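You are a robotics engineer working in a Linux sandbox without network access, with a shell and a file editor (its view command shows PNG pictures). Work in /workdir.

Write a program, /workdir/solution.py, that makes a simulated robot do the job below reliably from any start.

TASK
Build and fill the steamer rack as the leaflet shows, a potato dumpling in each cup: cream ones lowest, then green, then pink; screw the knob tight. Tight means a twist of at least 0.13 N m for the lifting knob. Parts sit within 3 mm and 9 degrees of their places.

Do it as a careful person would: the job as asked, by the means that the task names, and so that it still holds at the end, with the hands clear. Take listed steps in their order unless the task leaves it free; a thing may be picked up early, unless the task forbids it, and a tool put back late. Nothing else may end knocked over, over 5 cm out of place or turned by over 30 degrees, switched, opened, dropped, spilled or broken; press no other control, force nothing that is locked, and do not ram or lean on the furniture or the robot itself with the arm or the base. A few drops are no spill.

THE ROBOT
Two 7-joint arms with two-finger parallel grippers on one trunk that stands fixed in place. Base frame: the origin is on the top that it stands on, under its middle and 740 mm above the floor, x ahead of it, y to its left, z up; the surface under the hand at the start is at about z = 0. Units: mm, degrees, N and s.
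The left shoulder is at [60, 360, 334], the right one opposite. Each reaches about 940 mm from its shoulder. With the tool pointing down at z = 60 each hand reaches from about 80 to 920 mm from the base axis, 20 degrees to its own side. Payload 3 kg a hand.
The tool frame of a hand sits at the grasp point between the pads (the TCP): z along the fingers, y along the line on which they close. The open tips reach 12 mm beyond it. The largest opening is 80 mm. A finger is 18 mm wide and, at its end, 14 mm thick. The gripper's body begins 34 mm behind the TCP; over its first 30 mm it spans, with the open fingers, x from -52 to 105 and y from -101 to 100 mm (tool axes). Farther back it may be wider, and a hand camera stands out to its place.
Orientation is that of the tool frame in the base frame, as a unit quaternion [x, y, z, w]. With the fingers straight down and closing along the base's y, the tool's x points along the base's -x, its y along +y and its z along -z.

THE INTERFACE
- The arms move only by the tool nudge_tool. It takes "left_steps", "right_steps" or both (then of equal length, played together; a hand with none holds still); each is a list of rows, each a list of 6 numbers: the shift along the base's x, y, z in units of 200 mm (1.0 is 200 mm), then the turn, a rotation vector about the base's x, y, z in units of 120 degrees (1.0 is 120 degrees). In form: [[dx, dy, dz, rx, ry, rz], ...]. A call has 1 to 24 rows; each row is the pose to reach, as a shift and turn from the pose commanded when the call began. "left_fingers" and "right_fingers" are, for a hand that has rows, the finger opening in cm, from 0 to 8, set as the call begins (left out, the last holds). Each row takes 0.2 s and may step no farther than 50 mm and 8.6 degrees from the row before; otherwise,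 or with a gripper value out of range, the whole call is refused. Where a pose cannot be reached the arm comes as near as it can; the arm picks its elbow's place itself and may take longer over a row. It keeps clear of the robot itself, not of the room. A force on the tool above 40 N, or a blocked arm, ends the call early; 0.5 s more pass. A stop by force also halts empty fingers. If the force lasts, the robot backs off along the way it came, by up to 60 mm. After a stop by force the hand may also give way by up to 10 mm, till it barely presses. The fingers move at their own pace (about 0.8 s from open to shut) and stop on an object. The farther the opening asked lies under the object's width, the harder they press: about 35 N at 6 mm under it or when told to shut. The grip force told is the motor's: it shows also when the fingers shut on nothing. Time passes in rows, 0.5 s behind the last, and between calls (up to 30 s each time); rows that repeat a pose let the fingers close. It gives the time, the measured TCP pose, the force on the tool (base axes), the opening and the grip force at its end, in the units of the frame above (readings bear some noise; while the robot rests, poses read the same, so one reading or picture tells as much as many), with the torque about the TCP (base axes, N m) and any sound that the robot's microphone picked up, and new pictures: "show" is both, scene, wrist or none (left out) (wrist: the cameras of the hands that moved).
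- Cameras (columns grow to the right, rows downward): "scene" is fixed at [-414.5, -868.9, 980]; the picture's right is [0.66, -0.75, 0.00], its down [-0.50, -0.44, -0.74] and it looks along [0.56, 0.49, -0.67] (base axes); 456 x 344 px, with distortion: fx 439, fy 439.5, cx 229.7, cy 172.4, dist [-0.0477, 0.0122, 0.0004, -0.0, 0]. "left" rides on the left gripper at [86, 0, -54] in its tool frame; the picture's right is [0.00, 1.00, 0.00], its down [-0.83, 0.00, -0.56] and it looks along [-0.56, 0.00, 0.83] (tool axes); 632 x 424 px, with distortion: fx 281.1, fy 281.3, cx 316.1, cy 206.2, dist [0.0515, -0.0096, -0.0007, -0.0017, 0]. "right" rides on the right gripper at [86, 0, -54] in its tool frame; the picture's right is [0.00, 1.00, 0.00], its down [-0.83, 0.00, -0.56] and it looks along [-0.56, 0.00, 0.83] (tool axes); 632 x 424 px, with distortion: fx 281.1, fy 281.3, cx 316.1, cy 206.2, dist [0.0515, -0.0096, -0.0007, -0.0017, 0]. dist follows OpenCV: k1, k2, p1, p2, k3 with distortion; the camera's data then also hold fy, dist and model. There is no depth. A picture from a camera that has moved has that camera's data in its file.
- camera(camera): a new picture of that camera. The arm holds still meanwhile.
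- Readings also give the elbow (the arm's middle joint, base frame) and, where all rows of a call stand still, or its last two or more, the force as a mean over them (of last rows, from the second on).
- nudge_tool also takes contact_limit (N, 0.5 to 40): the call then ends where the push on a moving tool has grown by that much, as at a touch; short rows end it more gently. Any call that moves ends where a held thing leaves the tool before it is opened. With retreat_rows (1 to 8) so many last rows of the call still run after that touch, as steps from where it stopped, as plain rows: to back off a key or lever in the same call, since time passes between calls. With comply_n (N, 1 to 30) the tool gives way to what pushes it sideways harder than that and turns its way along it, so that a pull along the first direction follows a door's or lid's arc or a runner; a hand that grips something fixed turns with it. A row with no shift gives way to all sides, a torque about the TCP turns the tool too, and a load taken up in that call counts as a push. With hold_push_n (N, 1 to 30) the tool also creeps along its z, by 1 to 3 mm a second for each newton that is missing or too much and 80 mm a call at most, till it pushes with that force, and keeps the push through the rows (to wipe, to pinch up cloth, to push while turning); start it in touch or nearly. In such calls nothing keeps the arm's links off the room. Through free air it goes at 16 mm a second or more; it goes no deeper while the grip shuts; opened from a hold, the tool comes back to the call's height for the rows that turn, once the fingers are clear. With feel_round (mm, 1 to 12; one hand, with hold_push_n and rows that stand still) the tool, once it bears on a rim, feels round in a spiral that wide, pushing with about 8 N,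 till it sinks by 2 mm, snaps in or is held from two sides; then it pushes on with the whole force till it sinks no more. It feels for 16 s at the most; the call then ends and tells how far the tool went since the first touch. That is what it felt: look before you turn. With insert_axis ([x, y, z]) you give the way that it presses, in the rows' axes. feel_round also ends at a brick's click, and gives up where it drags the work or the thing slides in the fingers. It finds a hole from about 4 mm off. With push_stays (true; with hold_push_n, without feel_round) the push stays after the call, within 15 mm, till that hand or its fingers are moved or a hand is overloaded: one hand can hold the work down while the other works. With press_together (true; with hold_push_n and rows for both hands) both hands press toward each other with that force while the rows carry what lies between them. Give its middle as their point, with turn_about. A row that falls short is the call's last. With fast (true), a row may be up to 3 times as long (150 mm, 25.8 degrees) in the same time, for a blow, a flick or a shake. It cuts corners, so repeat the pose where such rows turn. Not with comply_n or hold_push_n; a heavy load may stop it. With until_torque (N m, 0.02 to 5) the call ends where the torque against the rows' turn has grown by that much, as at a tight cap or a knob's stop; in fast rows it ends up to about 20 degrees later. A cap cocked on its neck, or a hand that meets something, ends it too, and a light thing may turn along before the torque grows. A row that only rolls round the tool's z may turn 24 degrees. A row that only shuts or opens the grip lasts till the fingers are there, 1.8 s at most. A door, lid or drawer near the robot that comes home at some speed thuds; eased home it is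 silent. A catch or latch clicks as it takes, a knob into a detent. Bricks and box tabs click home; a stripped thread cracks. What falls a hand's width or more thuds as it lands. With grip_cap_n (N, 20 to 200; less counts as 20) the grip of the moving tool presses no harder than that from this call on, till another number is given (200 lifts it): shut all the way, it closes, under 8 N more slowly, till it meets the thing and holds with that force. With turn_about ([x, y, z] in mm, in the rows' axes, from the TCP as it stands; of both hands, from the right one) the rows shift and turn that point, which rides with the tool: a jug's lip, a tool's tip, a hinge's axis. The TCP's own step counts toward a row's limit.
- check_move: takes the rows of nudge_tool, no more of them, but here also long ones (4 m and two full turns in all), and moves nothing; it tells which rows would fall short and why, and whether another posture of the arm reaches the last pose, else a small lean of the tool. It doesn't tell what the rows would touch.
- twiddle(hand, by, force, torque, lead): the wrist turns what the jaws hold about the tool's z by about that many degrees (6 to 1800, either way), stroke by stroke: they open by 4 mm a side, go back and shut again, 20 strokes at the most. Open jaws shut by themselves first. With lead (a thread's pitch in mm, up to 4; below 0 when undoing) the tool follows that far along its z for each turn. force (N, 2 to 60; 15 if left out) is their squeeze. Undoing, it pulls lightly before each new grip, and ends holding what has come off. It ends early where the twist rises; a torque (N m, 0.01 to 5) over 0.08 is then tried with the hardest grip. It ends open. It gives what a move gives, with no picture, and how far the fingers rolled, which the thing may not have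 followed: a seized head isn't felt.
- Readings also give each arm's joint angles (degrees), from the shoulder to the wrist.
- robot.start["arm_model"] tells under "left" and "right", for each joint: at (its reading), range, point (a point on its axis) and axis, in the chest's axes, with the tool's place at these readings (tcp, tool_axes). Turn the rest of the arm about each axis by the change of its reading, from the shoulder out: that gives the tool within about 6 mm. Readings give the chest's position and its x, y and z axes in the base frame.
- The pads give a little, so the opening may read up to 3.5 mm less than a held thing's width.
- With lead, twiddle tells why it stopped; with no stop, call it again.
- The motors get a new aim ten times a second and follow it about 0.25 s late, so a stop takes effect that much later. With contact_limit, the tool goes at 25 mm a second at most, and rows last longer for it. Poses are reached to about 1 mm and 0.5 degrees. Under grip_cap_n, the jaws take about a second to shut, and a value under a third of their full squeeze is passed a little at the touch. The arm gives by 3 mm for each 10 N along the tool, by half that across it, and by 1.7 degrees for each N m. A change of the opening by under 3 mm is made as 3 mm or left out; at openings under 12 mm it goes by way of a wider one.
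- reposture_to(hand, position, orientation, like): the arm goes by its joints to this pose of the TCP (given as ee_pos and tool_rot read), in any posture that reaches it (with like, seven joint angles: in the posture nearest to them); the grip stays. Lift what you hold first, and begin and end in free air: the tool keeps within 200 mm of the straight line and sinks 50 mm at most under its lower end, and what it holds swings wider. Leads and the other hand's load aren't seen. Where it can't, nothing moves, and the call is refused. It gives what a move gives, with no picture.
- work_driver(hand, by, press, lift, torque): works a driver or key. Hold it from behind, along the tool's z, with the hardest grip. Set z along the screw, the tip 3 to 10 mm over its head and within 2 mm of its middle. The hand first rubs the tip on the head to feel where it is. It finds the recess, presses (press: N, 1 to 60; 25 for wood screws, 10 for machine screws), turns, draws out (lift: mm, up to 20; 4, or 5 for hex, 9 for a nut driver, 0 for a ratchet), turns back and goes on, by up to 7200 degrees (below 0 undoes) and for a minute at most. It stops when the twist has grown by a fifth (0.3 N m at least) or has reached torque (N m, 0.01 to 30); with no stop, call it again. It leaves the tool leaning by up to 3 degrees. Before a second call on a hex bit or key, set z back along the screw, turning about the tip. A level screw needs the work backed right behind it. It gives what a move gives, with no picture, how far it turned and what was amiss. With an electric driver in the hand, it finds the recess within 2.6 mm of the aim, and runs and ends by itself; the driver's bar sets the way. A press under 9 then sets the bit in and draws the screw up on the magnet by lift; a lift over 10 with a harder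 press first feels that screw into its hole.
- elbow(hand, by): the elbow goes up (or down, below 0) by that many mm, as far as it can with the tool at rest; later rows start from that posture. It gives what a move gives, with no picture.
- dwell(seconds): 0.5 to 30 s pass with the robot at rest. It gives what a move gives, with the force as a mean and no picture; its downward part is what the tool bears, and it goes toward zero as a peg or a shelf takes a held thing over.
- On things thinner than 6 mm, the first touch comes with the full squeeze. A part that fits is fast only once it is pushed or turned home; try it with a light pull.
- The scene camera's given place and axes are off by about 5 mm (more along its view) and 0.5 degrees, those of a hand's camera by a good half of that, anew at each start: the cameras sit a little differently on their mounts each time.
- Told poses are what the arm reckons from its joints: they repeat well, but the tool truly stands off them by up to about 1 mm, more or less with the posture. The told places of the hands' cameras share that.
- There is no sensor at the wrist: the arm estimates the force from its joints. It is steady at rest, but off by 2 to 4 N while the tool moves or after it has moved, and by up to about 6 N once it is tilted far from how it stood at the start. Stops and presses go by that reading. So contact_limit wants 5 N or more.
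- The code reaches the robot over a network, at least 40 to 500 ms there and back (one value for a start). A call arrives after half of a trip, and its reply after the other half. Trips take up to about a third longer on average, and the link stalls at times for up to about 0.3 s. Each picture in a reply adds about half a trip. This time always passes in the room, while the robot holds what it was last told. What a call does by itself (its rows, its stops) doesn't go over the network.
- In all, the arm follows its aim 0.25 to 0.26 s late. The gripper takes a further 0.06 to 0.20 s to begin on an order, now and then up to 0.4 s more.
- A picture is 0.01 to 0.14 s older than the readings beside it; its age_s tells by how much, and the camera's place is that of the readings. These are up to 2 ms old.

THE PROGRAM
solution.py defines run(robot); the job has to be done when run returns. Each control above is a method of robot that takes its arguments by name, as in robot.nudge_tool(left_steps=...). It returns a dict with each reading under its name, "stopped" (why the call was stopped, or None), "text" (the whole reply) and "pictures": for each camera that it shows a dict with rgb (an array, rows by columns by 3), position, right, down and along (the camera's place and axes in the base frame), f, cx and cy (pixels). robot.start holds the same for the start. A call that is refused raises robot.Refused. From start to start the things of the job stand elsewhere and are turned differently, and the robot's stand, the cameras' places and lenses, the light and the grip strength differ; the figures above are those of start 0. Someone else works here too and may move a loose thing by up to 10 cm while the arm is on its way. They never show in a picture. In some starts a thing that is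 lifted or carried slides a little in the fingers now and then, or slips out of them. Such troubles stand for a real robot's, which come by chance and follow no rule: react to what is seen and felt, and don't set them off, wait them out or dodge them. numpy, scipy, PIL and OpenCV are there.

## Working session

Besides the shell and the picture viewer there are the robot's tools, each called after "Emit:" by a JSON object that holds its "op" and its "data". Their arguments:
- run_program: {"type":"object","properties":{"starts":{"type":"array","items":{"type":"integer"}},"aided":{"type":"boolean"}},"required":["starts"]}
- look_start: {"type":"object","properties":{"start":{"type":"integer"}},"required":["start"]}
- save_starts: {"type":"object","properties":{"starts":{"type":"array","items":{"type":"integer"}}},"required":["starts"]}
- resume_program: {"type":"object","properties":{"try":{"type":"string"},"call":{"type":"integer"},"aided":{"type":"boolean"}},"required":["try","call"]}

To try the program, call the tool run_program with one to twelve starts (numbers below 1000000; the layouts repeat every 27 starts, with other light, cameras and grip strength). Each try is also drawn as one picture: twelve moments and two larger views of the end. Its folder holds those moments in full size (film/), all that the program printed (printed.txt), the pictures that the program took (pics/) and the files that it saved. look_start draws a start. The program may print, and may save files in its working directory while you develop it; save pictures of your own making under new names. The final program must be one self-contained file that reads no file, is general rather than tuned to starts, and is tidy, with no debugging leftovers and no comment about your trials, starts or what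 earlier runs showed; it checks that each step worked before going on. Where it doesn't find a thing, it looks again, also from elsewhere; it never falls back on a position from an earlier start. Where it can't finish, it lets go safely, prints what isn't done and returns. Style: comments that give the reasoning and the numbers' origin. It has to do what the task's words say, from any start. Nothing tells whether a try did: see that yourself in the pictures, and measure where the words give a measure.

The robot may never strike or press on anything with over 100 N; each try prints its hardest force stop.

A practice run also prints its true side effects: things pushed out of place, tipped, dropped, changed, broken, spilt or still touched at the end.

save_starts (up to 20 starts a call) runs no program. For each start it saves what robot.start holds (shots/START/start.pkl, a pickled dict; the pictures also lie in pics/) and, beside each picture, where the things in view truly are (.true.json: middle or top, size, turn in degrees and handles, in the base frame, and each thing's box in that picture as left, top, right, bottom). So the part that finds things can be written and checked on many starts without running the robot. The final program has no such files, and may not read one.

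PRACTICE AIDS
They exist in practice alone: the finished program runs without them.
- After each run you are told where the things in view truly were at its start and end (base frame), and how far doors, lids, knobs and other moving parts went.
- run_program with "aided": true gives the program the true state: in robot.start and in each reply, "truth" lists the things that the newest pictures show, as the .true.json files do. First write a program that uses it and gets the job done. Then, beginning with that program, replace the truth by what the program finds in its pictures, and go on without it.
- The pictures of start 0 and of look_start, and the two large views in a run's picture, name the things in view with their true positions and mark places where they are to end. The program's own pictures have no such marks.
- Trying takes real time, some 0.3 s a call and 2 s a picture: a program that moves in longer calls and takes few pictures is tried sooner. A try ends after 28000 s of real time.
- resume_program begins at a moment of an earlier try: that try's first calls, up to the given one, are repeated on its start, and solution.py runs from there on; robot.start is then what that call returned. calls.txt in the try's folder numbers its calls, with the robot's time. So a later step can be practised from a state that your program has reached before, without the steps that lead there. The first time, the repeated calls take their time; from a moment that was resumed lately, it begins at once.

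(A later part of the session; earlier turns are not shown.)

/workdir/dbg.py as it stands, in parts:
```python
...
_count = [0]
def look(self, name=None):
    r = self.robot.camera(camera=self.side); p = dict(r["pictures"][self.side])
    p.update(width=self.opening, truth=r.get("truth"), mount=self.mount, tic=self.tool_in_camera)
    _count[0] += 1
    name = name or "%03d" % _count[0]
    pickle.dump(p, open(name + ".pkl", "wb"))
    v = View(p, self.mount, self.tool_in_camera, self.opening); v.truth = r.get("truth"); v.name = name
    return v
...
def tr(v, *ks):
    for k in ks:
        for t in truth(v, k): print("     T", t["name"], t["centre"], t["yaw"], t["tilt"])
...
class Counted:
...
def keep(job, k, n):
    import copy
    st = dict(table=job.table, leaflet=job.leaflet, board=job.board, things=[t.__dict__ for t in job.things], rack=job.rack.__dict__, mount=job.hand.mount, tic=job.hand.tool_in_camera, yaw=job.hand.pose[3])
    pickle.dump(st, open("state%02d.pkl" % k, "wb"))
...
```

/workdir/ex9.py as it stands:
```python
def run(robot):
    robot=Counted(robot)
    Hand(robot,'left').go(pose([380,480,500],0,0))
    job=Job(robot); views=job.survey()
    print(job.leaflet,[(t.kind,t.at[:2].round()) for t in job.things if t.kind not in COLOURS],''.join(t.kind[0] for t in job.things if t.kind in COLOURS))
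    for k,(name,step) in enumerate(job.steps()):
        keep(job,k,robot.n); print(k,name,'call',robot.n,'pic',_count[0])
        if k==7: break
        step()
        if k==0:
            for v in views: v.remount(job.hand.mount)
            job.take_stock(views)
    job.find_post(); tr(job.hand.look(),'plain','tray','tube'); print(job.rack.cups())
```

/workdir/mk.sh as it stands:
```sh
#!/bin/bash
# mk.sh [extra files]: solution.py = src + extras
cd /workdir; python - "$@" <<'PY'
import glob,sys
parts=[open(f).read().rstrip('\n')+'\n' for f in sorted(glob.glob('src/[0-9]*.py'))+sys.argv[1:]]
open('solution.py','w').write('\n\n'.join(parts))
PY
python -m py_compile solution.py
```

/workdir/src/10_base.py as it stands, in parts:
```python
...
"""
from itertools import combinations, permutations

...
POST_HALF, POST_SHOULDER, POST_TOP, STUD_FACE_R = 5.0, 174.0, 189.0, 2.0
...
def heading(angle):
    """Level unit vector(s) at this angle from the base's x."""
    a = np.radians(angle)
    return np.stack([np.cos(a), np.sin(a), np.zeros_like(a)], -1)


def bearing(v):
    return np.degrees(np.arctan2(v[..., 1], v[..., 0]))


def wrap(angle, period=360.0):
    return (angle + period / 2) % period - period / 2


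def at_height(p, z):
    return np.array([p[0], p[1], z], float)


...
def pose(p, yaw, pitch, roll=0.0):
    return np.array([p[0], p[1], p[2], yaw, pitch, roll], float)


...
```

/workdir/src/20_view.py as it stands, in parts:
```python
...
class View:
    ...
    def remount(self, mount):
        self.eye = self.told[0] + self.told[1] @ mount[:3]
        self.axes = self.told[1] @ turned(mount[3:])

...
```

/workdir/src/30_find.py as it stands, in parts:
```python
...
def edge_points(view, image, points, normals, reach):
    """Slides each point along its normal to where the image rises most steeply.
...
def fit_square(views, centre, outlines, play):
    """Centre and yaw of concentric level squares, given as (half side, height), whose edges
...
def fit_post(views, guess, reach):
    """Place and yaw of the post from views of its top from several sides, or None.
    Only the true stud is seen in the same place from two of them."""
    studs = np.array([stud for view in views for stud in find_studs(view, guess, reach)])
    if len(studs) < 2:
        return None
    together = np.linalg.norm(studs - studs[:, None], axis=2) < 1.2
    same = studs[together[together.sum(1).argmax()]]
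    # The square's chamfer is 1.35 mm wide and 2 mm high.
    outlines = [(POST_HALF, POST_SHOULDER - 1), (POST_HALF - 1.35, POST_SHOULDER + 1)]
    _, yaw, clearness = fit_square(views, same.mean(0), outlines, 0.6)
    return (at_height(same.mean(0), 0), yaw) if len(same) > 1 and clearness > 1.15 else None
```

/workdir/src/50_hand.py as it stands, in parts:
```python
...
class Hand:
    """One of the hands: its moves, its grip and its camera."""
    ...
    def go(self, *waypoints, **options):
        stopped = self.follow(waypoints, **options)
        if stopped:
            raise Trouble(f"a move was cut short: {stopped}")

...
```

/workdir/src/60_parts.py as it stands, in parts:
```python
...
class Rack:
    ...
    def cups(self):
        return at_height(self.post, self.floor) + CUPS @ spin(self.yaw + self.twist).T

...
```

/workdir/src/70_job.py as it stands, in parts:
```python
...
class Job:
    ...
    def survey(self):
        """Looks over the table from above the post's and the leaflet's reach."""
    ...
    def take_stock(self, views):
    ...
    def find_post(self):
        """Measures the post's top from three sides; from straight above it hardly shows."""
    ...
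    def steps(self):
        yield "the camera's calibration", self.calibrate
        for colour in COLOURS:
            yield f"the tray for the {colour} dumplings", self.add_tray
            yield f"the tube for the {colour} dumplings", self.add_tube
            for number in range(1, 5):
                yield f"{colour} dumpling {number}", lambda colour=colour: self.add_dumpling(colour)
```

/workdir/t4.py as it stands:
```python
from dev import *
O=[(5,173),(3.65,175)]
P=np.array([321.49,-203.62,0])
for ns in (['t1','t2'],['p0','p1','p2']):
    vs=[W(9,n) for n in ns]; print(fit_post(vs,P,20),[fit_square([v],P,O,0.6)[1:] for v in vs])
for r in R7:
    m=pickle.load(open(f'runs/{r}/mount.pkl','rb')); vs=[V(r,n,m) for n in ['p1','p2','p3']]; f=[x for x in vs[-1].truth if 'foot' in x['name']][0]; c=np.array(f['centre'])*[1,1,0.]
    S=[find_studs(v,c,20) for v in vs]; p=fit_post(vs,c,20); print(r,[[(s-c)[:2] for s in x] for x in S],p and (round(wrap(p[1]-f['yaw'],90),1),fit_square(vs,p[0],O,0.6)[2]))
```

View /workdir/v/a.png

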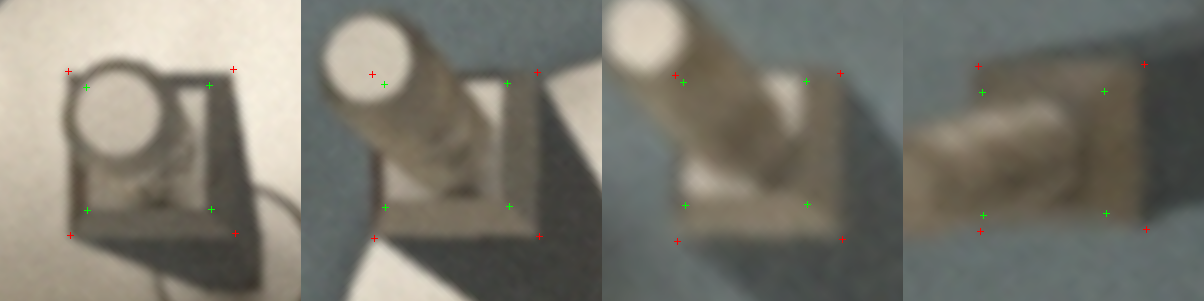

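```bash
cd /workdir; python - <<'EOF'
s=open('src/30_find.py').read()
a=s.index("    # The square's chamfer is 1.35")
s=s[:a]+'''    # The square's chamfer is 1.4 mm wide and 2.5 mm high.
    outlines = [(POST_HALF - 0.1, POST_SHOULDER - 1), (POST_HALF - 1.5, POST_SHOULDER + 1.5)]
    middle, yaw, clearness = fit_square(views, same.mean(0), outlines, 0.6)
    if len(same) < 2 or clearness < 1.1:
        return None
    # The stud hides parts of the far edges. Those that face a camera give the true yaw.
    along = np.linspace(-3.6, 3.6, 15)
    for _ in range(2):
        slants = []
        for view, side in product(views, yaw + np.arange(4) * 90):
            if abs(wrap(bearing(view.eye - middle) - side)) < 68:
                edge = (at_height(middle, outlines[0][1]) + outlines[0][0] * heading(side)
                        + along[:, None] * heading(side + 90))
                found, met = edge_points(view, -view.light, edge, heading(np.full(15, side)), 0.9)
                if met.sum() > 11:
                    slants.append(-np.polyfit(along[met], (found - middle) @ heading(side), 1)[0])
        yaw += np.degrees(np.median(slants)) if slants else 0
        print('   slants', np.degrees(slants), yaw)
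    return at_height(same.mean(0), 0), yaw
'''
open('src/30_find.py','w').write(s)
s=open('src/10_base.py').read()
s=s.replace('combinations, permutations','combinations, permutations, product')
open('src/10_base.py','w').write(s)
EOF
python t4.py | cut -c1-150;  ./mk.sh dbg.py ex9.py
```

```text
   slants [0.13 5.18 1.08 0.04] -0.3962378662993261
   slants [-0.24  6.51  0.51 -0.3 ] -0.26070750909674867
(array([ 321.75, -203.5 ,    0.  ]), np.float64(-0.26070750909674867)) [(np.float64(87.4), np.float64(2.011007115850912)), (np.float64(-0.799999999999
   slants [-2.47 -2.83 -0.25  0.1 ] 0.2392359560403674
   slants [-2.1  -1.    1.87  0.94] 0.20662322324268473
(array([ 321.88, -203.48,    0.  ]), np.float64(0.20662322324268473)) [(np.float64(84.4), np.float64(1.37173561207718)), (np.float64(0.600000000000003
   slants [-0.44  6.54] 48.24763226561683
   slants [1.52 0.12 8.95] 49.76994604211741
007_start29 [[array([-2.49,  3.48]), array([-8.83,  3.39]), array([-4.11,  7.84]), array([ 0.41, -0.67])], [array([ 0.7 , -0.71])], [array([-4.28, -5.
007_start34 [[], [array([-3.37, -7.22])], []] None
   slants [2.07 3.13 1.86 1.05 2.99] 11.07020044241697
   slants [-0.43  0.58  0.22 -1.08  0.99] 11.292337521206294
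007_start39 [[array([0.85, 1.54])], [array([1.38, 1.41]), array([ 7.83, -8.66])], [array([-3.75, -3.69])]] (np.float64(-0.7), np.float64(1.21416775323
   slants [-0.7   0.12 -0.1  -0.4 ] 82.75356656843152
   slants [-0.68  0.71  0.52  0.21] 83.12215650186249
007_start44 [[array([-1.88,  3.6 ]), array([ 1.47, -0.57])], [array([ 1.96, -0.66])], [array([-2.41, -5.2 ]), array([-10.63,  -3.62]), array([-2.2 , -
   slants [-1.07  0.97  1.49 -0.11  0.21] 86.80845364436789
   slants [ 0.05  0.73  1.64 -1.53  0.04] 86.8599940924164
007_start49 [[array([-11.17,   6.53]), array([ 2.04, 12.71]), array([-0.83,  0.4 ])], [array([-0.01,  0.92])], []] (np.float64(-0.1), np.float64(1.472
```

Emit:
{"op": "run_program", "data": {"starts": [29], "aided": true}}

```text
start 29: the program crashed; ended at 43 s after 23 calls; force stops 0; side effects: none; picture: runs/014_start29/film.png
truly, at the start (base frame, mm): steamer foot middle [348.0, -232.0, 94.0], turned -95.0 degrees; plain dumpling middle [224.0, -610.0, 25.0], turned -89.0 degrees; plain dumpling middle [368.0, -606.0, 25.0], turned -89.0 degrees; plain dumpling middle [296.0, -608.0, 25.0], turned -89.0 degrees; plain dumpling middle [221.0, -474.0, 25.0], turned -89.0 degrees; steamer tray middle [244.0, -24.0, 9.0], turned -81.0 degrees; spacer tube middle [181.0, -142.0, 14.0], turned -81.0 degrees; spinach dumpling middle [366.0, -538.0, 25.0], turned -89.0 degrees; spinach dumpling middle [363.0, -402.0, 25.0], turned -89.0 degrees; spinach dumpling middle [223.0, -542.0, 25.0], turned -89.0 degrees; spinach dumpling middle [295.0, -540.0, 25.0], turned -89.0 degrees; steamer tray middle [449.0, -19.0, 9.0], turned -103.0 degrees; spacer tube middle [225.0, -168.0, 14.0], turned -110.0 degrees; beet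 dumpling middle [293.0, -472.0, 25.0], turned -89.0 degrees; beet dumpling middle [365.0, -470.0, 25.0], turned -89.0 degrees; beet dumpling middle [220.0, -406.0, 25.0], turned -89.0 degrees
truly, at the end (base frame, mm): steamer foot middle [348.0, -232.0, 94.0], turned -95.0 degrees; plain dumpling middle [224.0, -610.0, 25.0], turned -89.0 degrees; plain dumpling middle [368.0, -606.0, 25.0], turned -89.0 degrees; plain dumpling middle [296.0, -608.0, 25.0], turned -89.0 degrees; plain dumpling middle [221.0, -474.0, 25.0], turned -89.0 degrees; steamer tray middle [276.0, 32.0, 9.0], turned -80.0 degrees; spacer tube middle [181.0, -142.0, 14.0], turned -81.0 degrees; spinach dumpling middle [366.0, -538.0, 25.0], turned -89.0 degrees; spinach dumpling middle [363.0, -402.0, 25.0], turned -89.0 degrees; spinach dumpling middle [223.0, -542.0, 25.0], turned -89.0 degrees; spinach dumpling middle [295.0, -540.0, 25.0], turned -89.0 degrees; steamer tray middle [449.0, -19.0, 9.0], turned -103.0 degrees; spacer tube middle [225.0, -168.0, 14.0], turned -110.0 degrees; beet dumpling middle [293.0, -472.0, 25.0], turned -89.0 degrees; beet dumpling middle [365.0, -470.0, 25.0], turned -89.0 degrees; beet dumpling middle [220.0, -406.0, 25.0], turned -89.0 degrees
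(array([ 604.08, -188.17,    0.  ]), array([1.  , 0.09, 0.  ]), np.float64(215.0)) [('lid', array([455., 174.])), ('tray', array([453., -21.])), ('knob', array([ 510., -352.])), ('tray', array([270., 200.])), ('tray', array([249., -25.])), ('tube', array([ 184., -143.])), ('tube', array([ 188., -239.])), ('tube', array([ 230., -170.]))] gpgppgcpccgc
0 the camera's calibration call 8 pic 3
1 the tray for the cream dumplings call 14 pic 6
   slants [-1.54  0.97  1.86 -1.61  0.87] 85.07492250159832
   slants [-2.11  0.21  0.88 -2.21  0.45] 85.28517294235904
   post (array([ 348.8 , -232.63,    0.  ]), np.float64(85.28517294235904))
Traceback (most recent call last):
  File "solution.py", line 1386, in run
    step()
    ~~~~^^
  File "solution.py", line 1196, in add_tray
    grip = self.approach(tray, lambda: self.plan_tray(tray), self.measure_tray, 28)
  File "solution.py", line 1107, in approach
    measure(self.hand.look(), thing)
    ~~~~~~~^^^^^^^^^^^^^^^^^^^^^^^^^
  File "solution.py", line 1181, in measure_tray
    raise Trouble("the tray is not where it was")
<run_path>.Trouble: the tray is not where it was
```

```bash
cd /workdir; cat > ex9.py <<'EOF'
def run(robot):
    robot=Counted(robot)
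    Hand(robot,'left').go(pose([380,480,500],0,0))
    job=Job(robot); views=job.survey()
    for k,(name,step) in enumerate(job.steps()):
        keep(job,k,robot.n); print(k,name,'call',robot.n,'pic',_count[0])
        if k==7: break
        for n in range(3):
            try: step(); break
            except Trouble as t:
                print('TROUBLE',t)
                if job.hold: return
                job.survey()
        if k==0:
            for v in views: v.remount(job.hand.mount)
            job.take_stock(views)
    job.find_post(); tr(job.hand.look(),'plain','tray','tube'); print(job.rack.cups())
EOF
sed -i "/print('   slants'/d" src/30_find.py; ./mk.sh dbg.py ex9.py
```

```text
(no output)
```

Emit:
{"op": "run_program", "data": {"starts": [29], "aided": true}}

```text
start 29: the program ran to its end; ended at 57 s after 31 calls; force stops 0; side effects: none; picture: runs/015_start29/film.png
truly, at the start (base frame, mm): steamer foot middle [348.0, -232.0, 94.0], turned -95.0 degrees; plain dumpling middle [224.0, -610.0, 25.0], turned -89.0 degrees; plain dumpling middle [368.0, -606.0, 25.0], turned -89.0 degrees; plain dumpling middle [296.0, -608.0, 25.0], turned -89.0 degrees; plain dumpling middle [221.0, -474.0, 25.0], turned -89.0 degrees; steamer tray middle [244.0, -24.0, 9.0], turned -81.0 degrees; spacer tube middle [181.0, -142.0, 14.0], turned -81.0 degrees; spinach dumpling middle [366.0, -538.0, 25.0], turned -89.0 degrees; spinach dumpling middle [363.0, -402.0, 25.0], turned -89.0 degrees; spinach dumpling middle [223.0, -542.0, 25.0], turned -89.0 degrees; spinach dumpling middle [295.0, -540.0, 25.0], turned -89.0 degrees; steamer tray middle [449.0, -19.0, 9.0], turned -103.0 degrees; spacer tube middle [225.0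, -168.0, 14.0], turned -110.0 degrees; beet dumpling middle [293.0, -472.0, 25.0], turned -89.0 degrees; beet dumpling middle [365.0, -470.0, 25.0], turned -89.0 degrees; beet dumpling middle [220.0, -406.0, 25.0], turned -89.0 degrees
truly, at the end (base frame, mm): steamer foot middle [348.0, -232.0, 94.0], turned -95.0 degrees; plain dumpling middle [224.0, -610.0, 25.0], turned -89.0 degrees; plain dumpling middle [368.0, -606.0, 25.0], turned -89.0 degrees; plain dumpling middle [296.0, -608.0, 25.0], turned -89.0 degrees; plain dumpling middle [221.0, -474.0, 25.0], turned -89.0 degrees; steamer tray middle [482.0, -130.0, 61.0], turned -86.0 degrees; spacer tube middle [181.0, -142.0, 14.0], turned -81.0 degrees; spinach dumpling middle [366.0, -538.0, 25.0], turned -89.0 degrees; spinach dumpling middle [363.0, -402.0, 25.0], turned -89.0 degrees; spinach dumpling middle [223.0, -542.0, 25.0], turned -89.0 degrees; spinach dumpling middle [295.0, -540.0, 25.0], turned -89.0 degrees; steamer tray middle [450.0, -14.0, 9.0], turned -104.0 degrees; spacer tube middle [225.0, -168.0, 14.0], turned -110.0 degrees; beet dumpling middle [293.0, -472.0, 25.0], turned -89.0 degrees; beet dumpling middle [365.0, -470.0, 25.0], turned -89.0 degrees; beet dumpling middle [220.0, -406.0, 25.0], turned -89.0 degrees
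0 the camera's calibration call 8 pic 3
1 the tray for the cream dumplings call 14 pic 6
   post (array([ 348.56, -232.67,    0.  ]), np.float64(85.313768759049))
   tray in hand [-8.31  1.99 -1.19] 1.0 68
TROUBLE a move was cut short: stopped in row 20 (right hand): the held thing left the tool; the commanded pose is now the measured one
```

View /workdir/runs/015_start29/film.png

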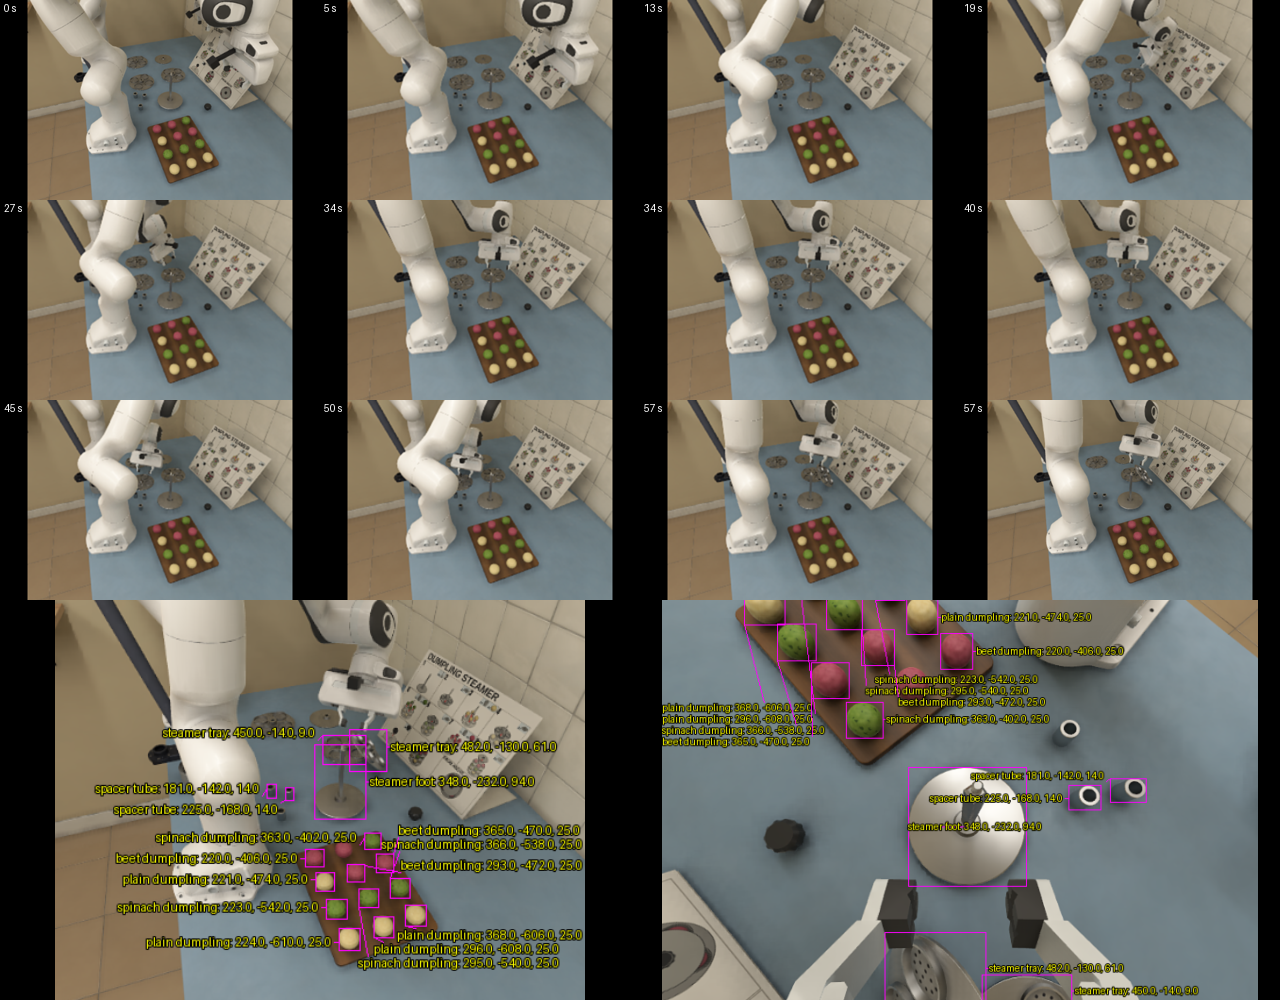

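```bash
cd /workdir; tail -12 runs/015_start29/calls.txt; ls runs/015_start29/ runs/015_start29/film
```

```text
20 38.0 s camera
21 39.8 s nudge_tool
22 42.9 s nudge_tool
23 43.1 s camera
24 44.9 s nudge_tool
25 45.1 s camera
26 46.7 s nudge_tool
27 48.7 s nudge_tool
28 50.2 s nudge_tool
29 52.0 s nudge_tool
30 52.2 s camera
31 56.7 s nudge_tool
runs/015_start29/:
001.pkl
002.pkl
003.pkl
004.pkl
005.pkl
006.pkl
007.pkl
008.pkl
009.pkl
010.pkl
011.pkl
012.pkl
calls.txt
film
film.png
pics
printed.txt
solution.py
state00.pkl
state01.pkl

runs/015_start29/film:
00_0s.png
01_5s.png
02_13s.png
03_19s.png
04_27s.png
05_34s.png
06_34s.png
07_40s.png
08_45s.png
09_50s.png
10_57s.png
11_57s.png
```

```bash
cd /workdir && ls && wc -l src/*.py && cat src/10_base.py src/20_view.py
```

```text
__pycache__
cal5.pkl
dbg.py
dev.py
ex1.py
ex2.py
ex3.py
ex4.py
ex5.py
ex6.py
ex7.py
ex8.py
ex9.py
fit1.py
fit2.py
kin.py
lib0.py
mk.sh
pics
runs
shots
solution.py
src
start0
t1.py
t2.py
t3.py
t4.py
t5.py
t6.py
tools.py
v
   94 src/10_base.py
  102 src/20_view.py
  415 src/30_find.py
  142 src/40_room.py
  134 src/50_hand.py
   84 src/60_parts.py
  353 src/70_job.py
 1324 total
"""Builds and fills the dumpling steamer as its leaflet shows.

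The leaflet's order: foot; three times a tray, then a spacer tube and four dumplings
(cream, green, pink); lid; knob. The right arm does the work and finds everything
with its hand camera, which it first calibrates on the perforations of a tray.
The post is taller than the fingers are long, so the hand leans away from it and
can lower each part right down to its seat.

Units are mm, degrees and N. A pose is [x, y, z, yaw, pitch, roll] of the TCP. With
all angles 0 the fingers point down and the camera is on the side of -x; with a
negative pitch the hand leans away from the camera's side, which puts the camera on top.
"""
from itertools import combinations, permutations, product

import cv2
import numpy as np
from scipy.optimize import least_squares
from scipy.spatial import cKDTree
from scipy.spatial.transform import Rotation

# The parts, as measured in calibrated close-up pictures.
FOOT_R, FOOT_RIM, COLLAR_TOP = 68.0, 11.0, 26.0
POST_HALF, POST_SHOULDER, POST_TOP, STUD_FACE_R = 5.0, 174.0, 189.0, 2.0
TRAY_R, PLATE, HUB_R, HUB_TOP, HOLE_HALF = 76.0, 3.0, 12.5, 18.0, 5.5
CUP_AT, CUP_R, CUP_TOP, DOT_Z = 47.4, 25.0, 13.5, 3.3
TUBE_R, TUBE_BORE, TUBE_H = 11.5, 7.5, 28.0
LID_R, LID_TOP = 60.0, 12.0
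KNOB_R, KNOB_H = 17.5, 28.0
DUMPLING_R, DUMPLING_H, BOARD_TOP = 20.0, 29.0, 10.0
STOREY = HUB_TOP + TUBE_H
COLOURS = ("cream", "green", "pink")

UP = np.array([0.0, 0.0, 1.0])
FINGERS_DOWN = np.diag([-1.0, 1.0, -1.0])


class Trouble(Exception):
    """A step did not work out; the caller looks again and has another go."""


def heading(angle):
    """Level unit vector(s) at this angle from the base's x."""
    a = np.radians(angle)
    return np.stack([np.cos(a), np.sin(a), np.zeros_like(a)], -1)


def bearing(v):
    return np.degrees(np.arctan2(v[..., 1], v[..., 0]))


def wrap(angle, period=360.0):
    return (angle + period / 2) % period - period / 2


def at_height(p, z):
    return np.array([p[0], p[1], z], float)


def apart(a, b):
    """Level distance."""
    return np.hypot(a[0] - b[0], a[1] - b[1])


def spin(yaw):
    return Rotation.from_euler("z", yaw, degrees=True).as_matrix()


def turned(vector):
    return Rotation.from_rotvec(vector, degrees=True).as_matrix()


def pose(p, yaw, pitch, roll=0.0):
    return np.array([p[0], p[1], p[2], yaw, pitch, roll], float)


def lifted(q, dz):
    return q + [0, 0, dz, 0, 0, 0]


def axes_of(q):
    """The tool's axes (columns) at the pose(s) q."""
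    angles = np.asarray(q)[..., 3:6] * [1, -1, 1]
    return Rotation.from_euler("ZYX", angles, degrees=True).as_matrix() @ FINGERS_DOWN


def pose_from(p, axes, yaw_near):
    yaw, pitch, roll = Rotation.from_matrix(axes @ FINGERS_DOWN).as_euler("ZYX", degrees=True)
    return pose(p, yaw_near + wrap(yaw - yaw_near), -pitch, roll)


def ring(radius, z, count):
    return radius * heading(np.arange(count) * 360.0 / count) + z * UP


# ---------------------------------------------------------------- pictures

def camera_axes(picture):
    told = np.column_stack([picture["right"], picture["down"], picture["along"]])
    return Rotation.from_matrix(told).as_matrix()


def blur(image, sigma):
    return cv2.GaussianBlur(image, None, sigma)


def disc_kernel(diameter):
    size = int(diameter) // 2 * 2 + 1
    return cv2.getStructuringElement(cv2.MORPH_ELLIPSE, (size, size))


def look_up(image, uv, outside=np.nan):
    """The image's values at pixel positions of any shape."""
    flat = uv.reshape(-1, uv.shape[-2] if uv.ndim > 1 else 1, 2).astype(np.float32)
    values = cv2.remap(image, flat[..., 0], flat[..., 1], cv2.INTER_LINEAR,
                       borderValue=(outside,) * 3)
    return values.reshape(uv.shape[:-1] + image.shape[2:])


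class View:
    """A hand camera's picture, with the camera's place corrected by `mount`
    (a shift and a turn in the camera's own axes)."""

    def __init__(self, picture, mount, tool_in_camera, opening):
        self.K = np.array([[picture["f"], 0, picture["cx"]],
                           [0, picture["fy"], picture["cy"]], [0, 0, 1]])
        self.dist = np.array(picture["dist"], float)
        self.told = np.array(picture["position"], float), camera_axes(picture)
        self.tcp = self.told[0] + self.told[1] @ tool_in_camera[0]
        self.tool_axes = self.told[1] @ tool_in_camera[1]
        self.remount(mount)
        # In logarithms, shade and colour cast are mere offsets.
        self.log = np.log(picture["rgb"].astype(np.float32) + 6)
        self.grey = self.log.mean(2)
        # Blur leaves an edge in its place only in the plain values.
        self.light = picture["rgb"].astype(np.float32).mean(2)
        self.free = self._past_fingers(opening)

    def remount(self, mount):
        self.eye = self.told[0] + self.told[1] @ mount[:3]
        self.axes = self.told[1] @ turned(mount[3:])

    def project(self, points):
        c = (np.asarray(points, float) - self.eye) @ self.axes
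        depth = np.maximum(c[..., 2], 1.0)
        x, y = np.clip(c[..., 0] / depth, -2, 2), np.clip(c[..., 1] / depth, -2, 2)
        k1, k2, p1, p2, k3 = self.dist
        r2 = x * x + y * y
        gain = 1 + r2 * (k1 + r2 * (k2 + r2 * k3))
        xd = x * gain + 2 * p1 * x * y + p2 * (r2 + 2 * x * x)
        yd = y * gain + p1 * (r2 + 2 * y * y) + 2 * p2 * x * y
        return np.stack([xd, yd], -1) * np.diag(self.K)[:2] + self.K[:2, 2]

    def rays(self, uv):
        """Unit directions of sight through these pixels."""
        n = cv2.undistortPoints(np.asarray(uv, float).reshape(-1, 1, 2), self.K, self.dist)[:, 0]
        d = np.column_stack([n, np.ones(len(n))]) @ self.axes.T
        return d / np.linalg.norm(d, axis=1, keepdims=True)

    def on_level(self, uv, z):
        d = self.rays(uv)
        return self.eye + d * (z - self.eye[2]) / np.minimum(d[:, 2:], -1e-3)

    def sees(self, points):
        """Which of the points lie in the picture and not behind a finger."""
        return look_up(self.free, self.project(points), 0) > 0.99

    def flat(self, image, centre, half, step, axes=np.eye(3)):
        """The image redrawn on a square of a plane, and the plane's point for each pixel."""
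        a = np.arange(-half, half + step / 2, step)
        points = centre + a[:, None, None] * axes[:, 0] + a[None, :, None] * axes[:, 1]
        return look_up(image, self.project(points)), points

    def _past_fingers(self, opening):
        free = np.ones(self.grey.shape, np.float32)
        for low, high in finger_boxes(opening):
            corners = box_corners(low - 2, high + 2) @ self.tool_axes.T + self.tcp
            cv2.fillConvexPoly(free, cv2.convexHull(self.project(corners).astype(np.int32)), 0)
        return free

    def tints(self, table):
        """Per pixel: warmth (red over blue) and greenness, both counted from the table's."""
        return tints_of(blur(self.log, 1.0)) - table


def tints_of(log):
    r, g, b = log[..., 0], log[..., 1], log[..., 2]
    return np.stack([r - b, g - (r + b) / 2], -1)


def table_tint(view):
    """The table's colour: the commonest one in a view from high above."""
    tints = tints_of(blur(view.log, 2.0))[view.free > 0][::7]
    bluer = tints[tints[:, 0] <= np.percentile(tints[:, 0], 55)]
    return np.median(bluer, axis=0)
```

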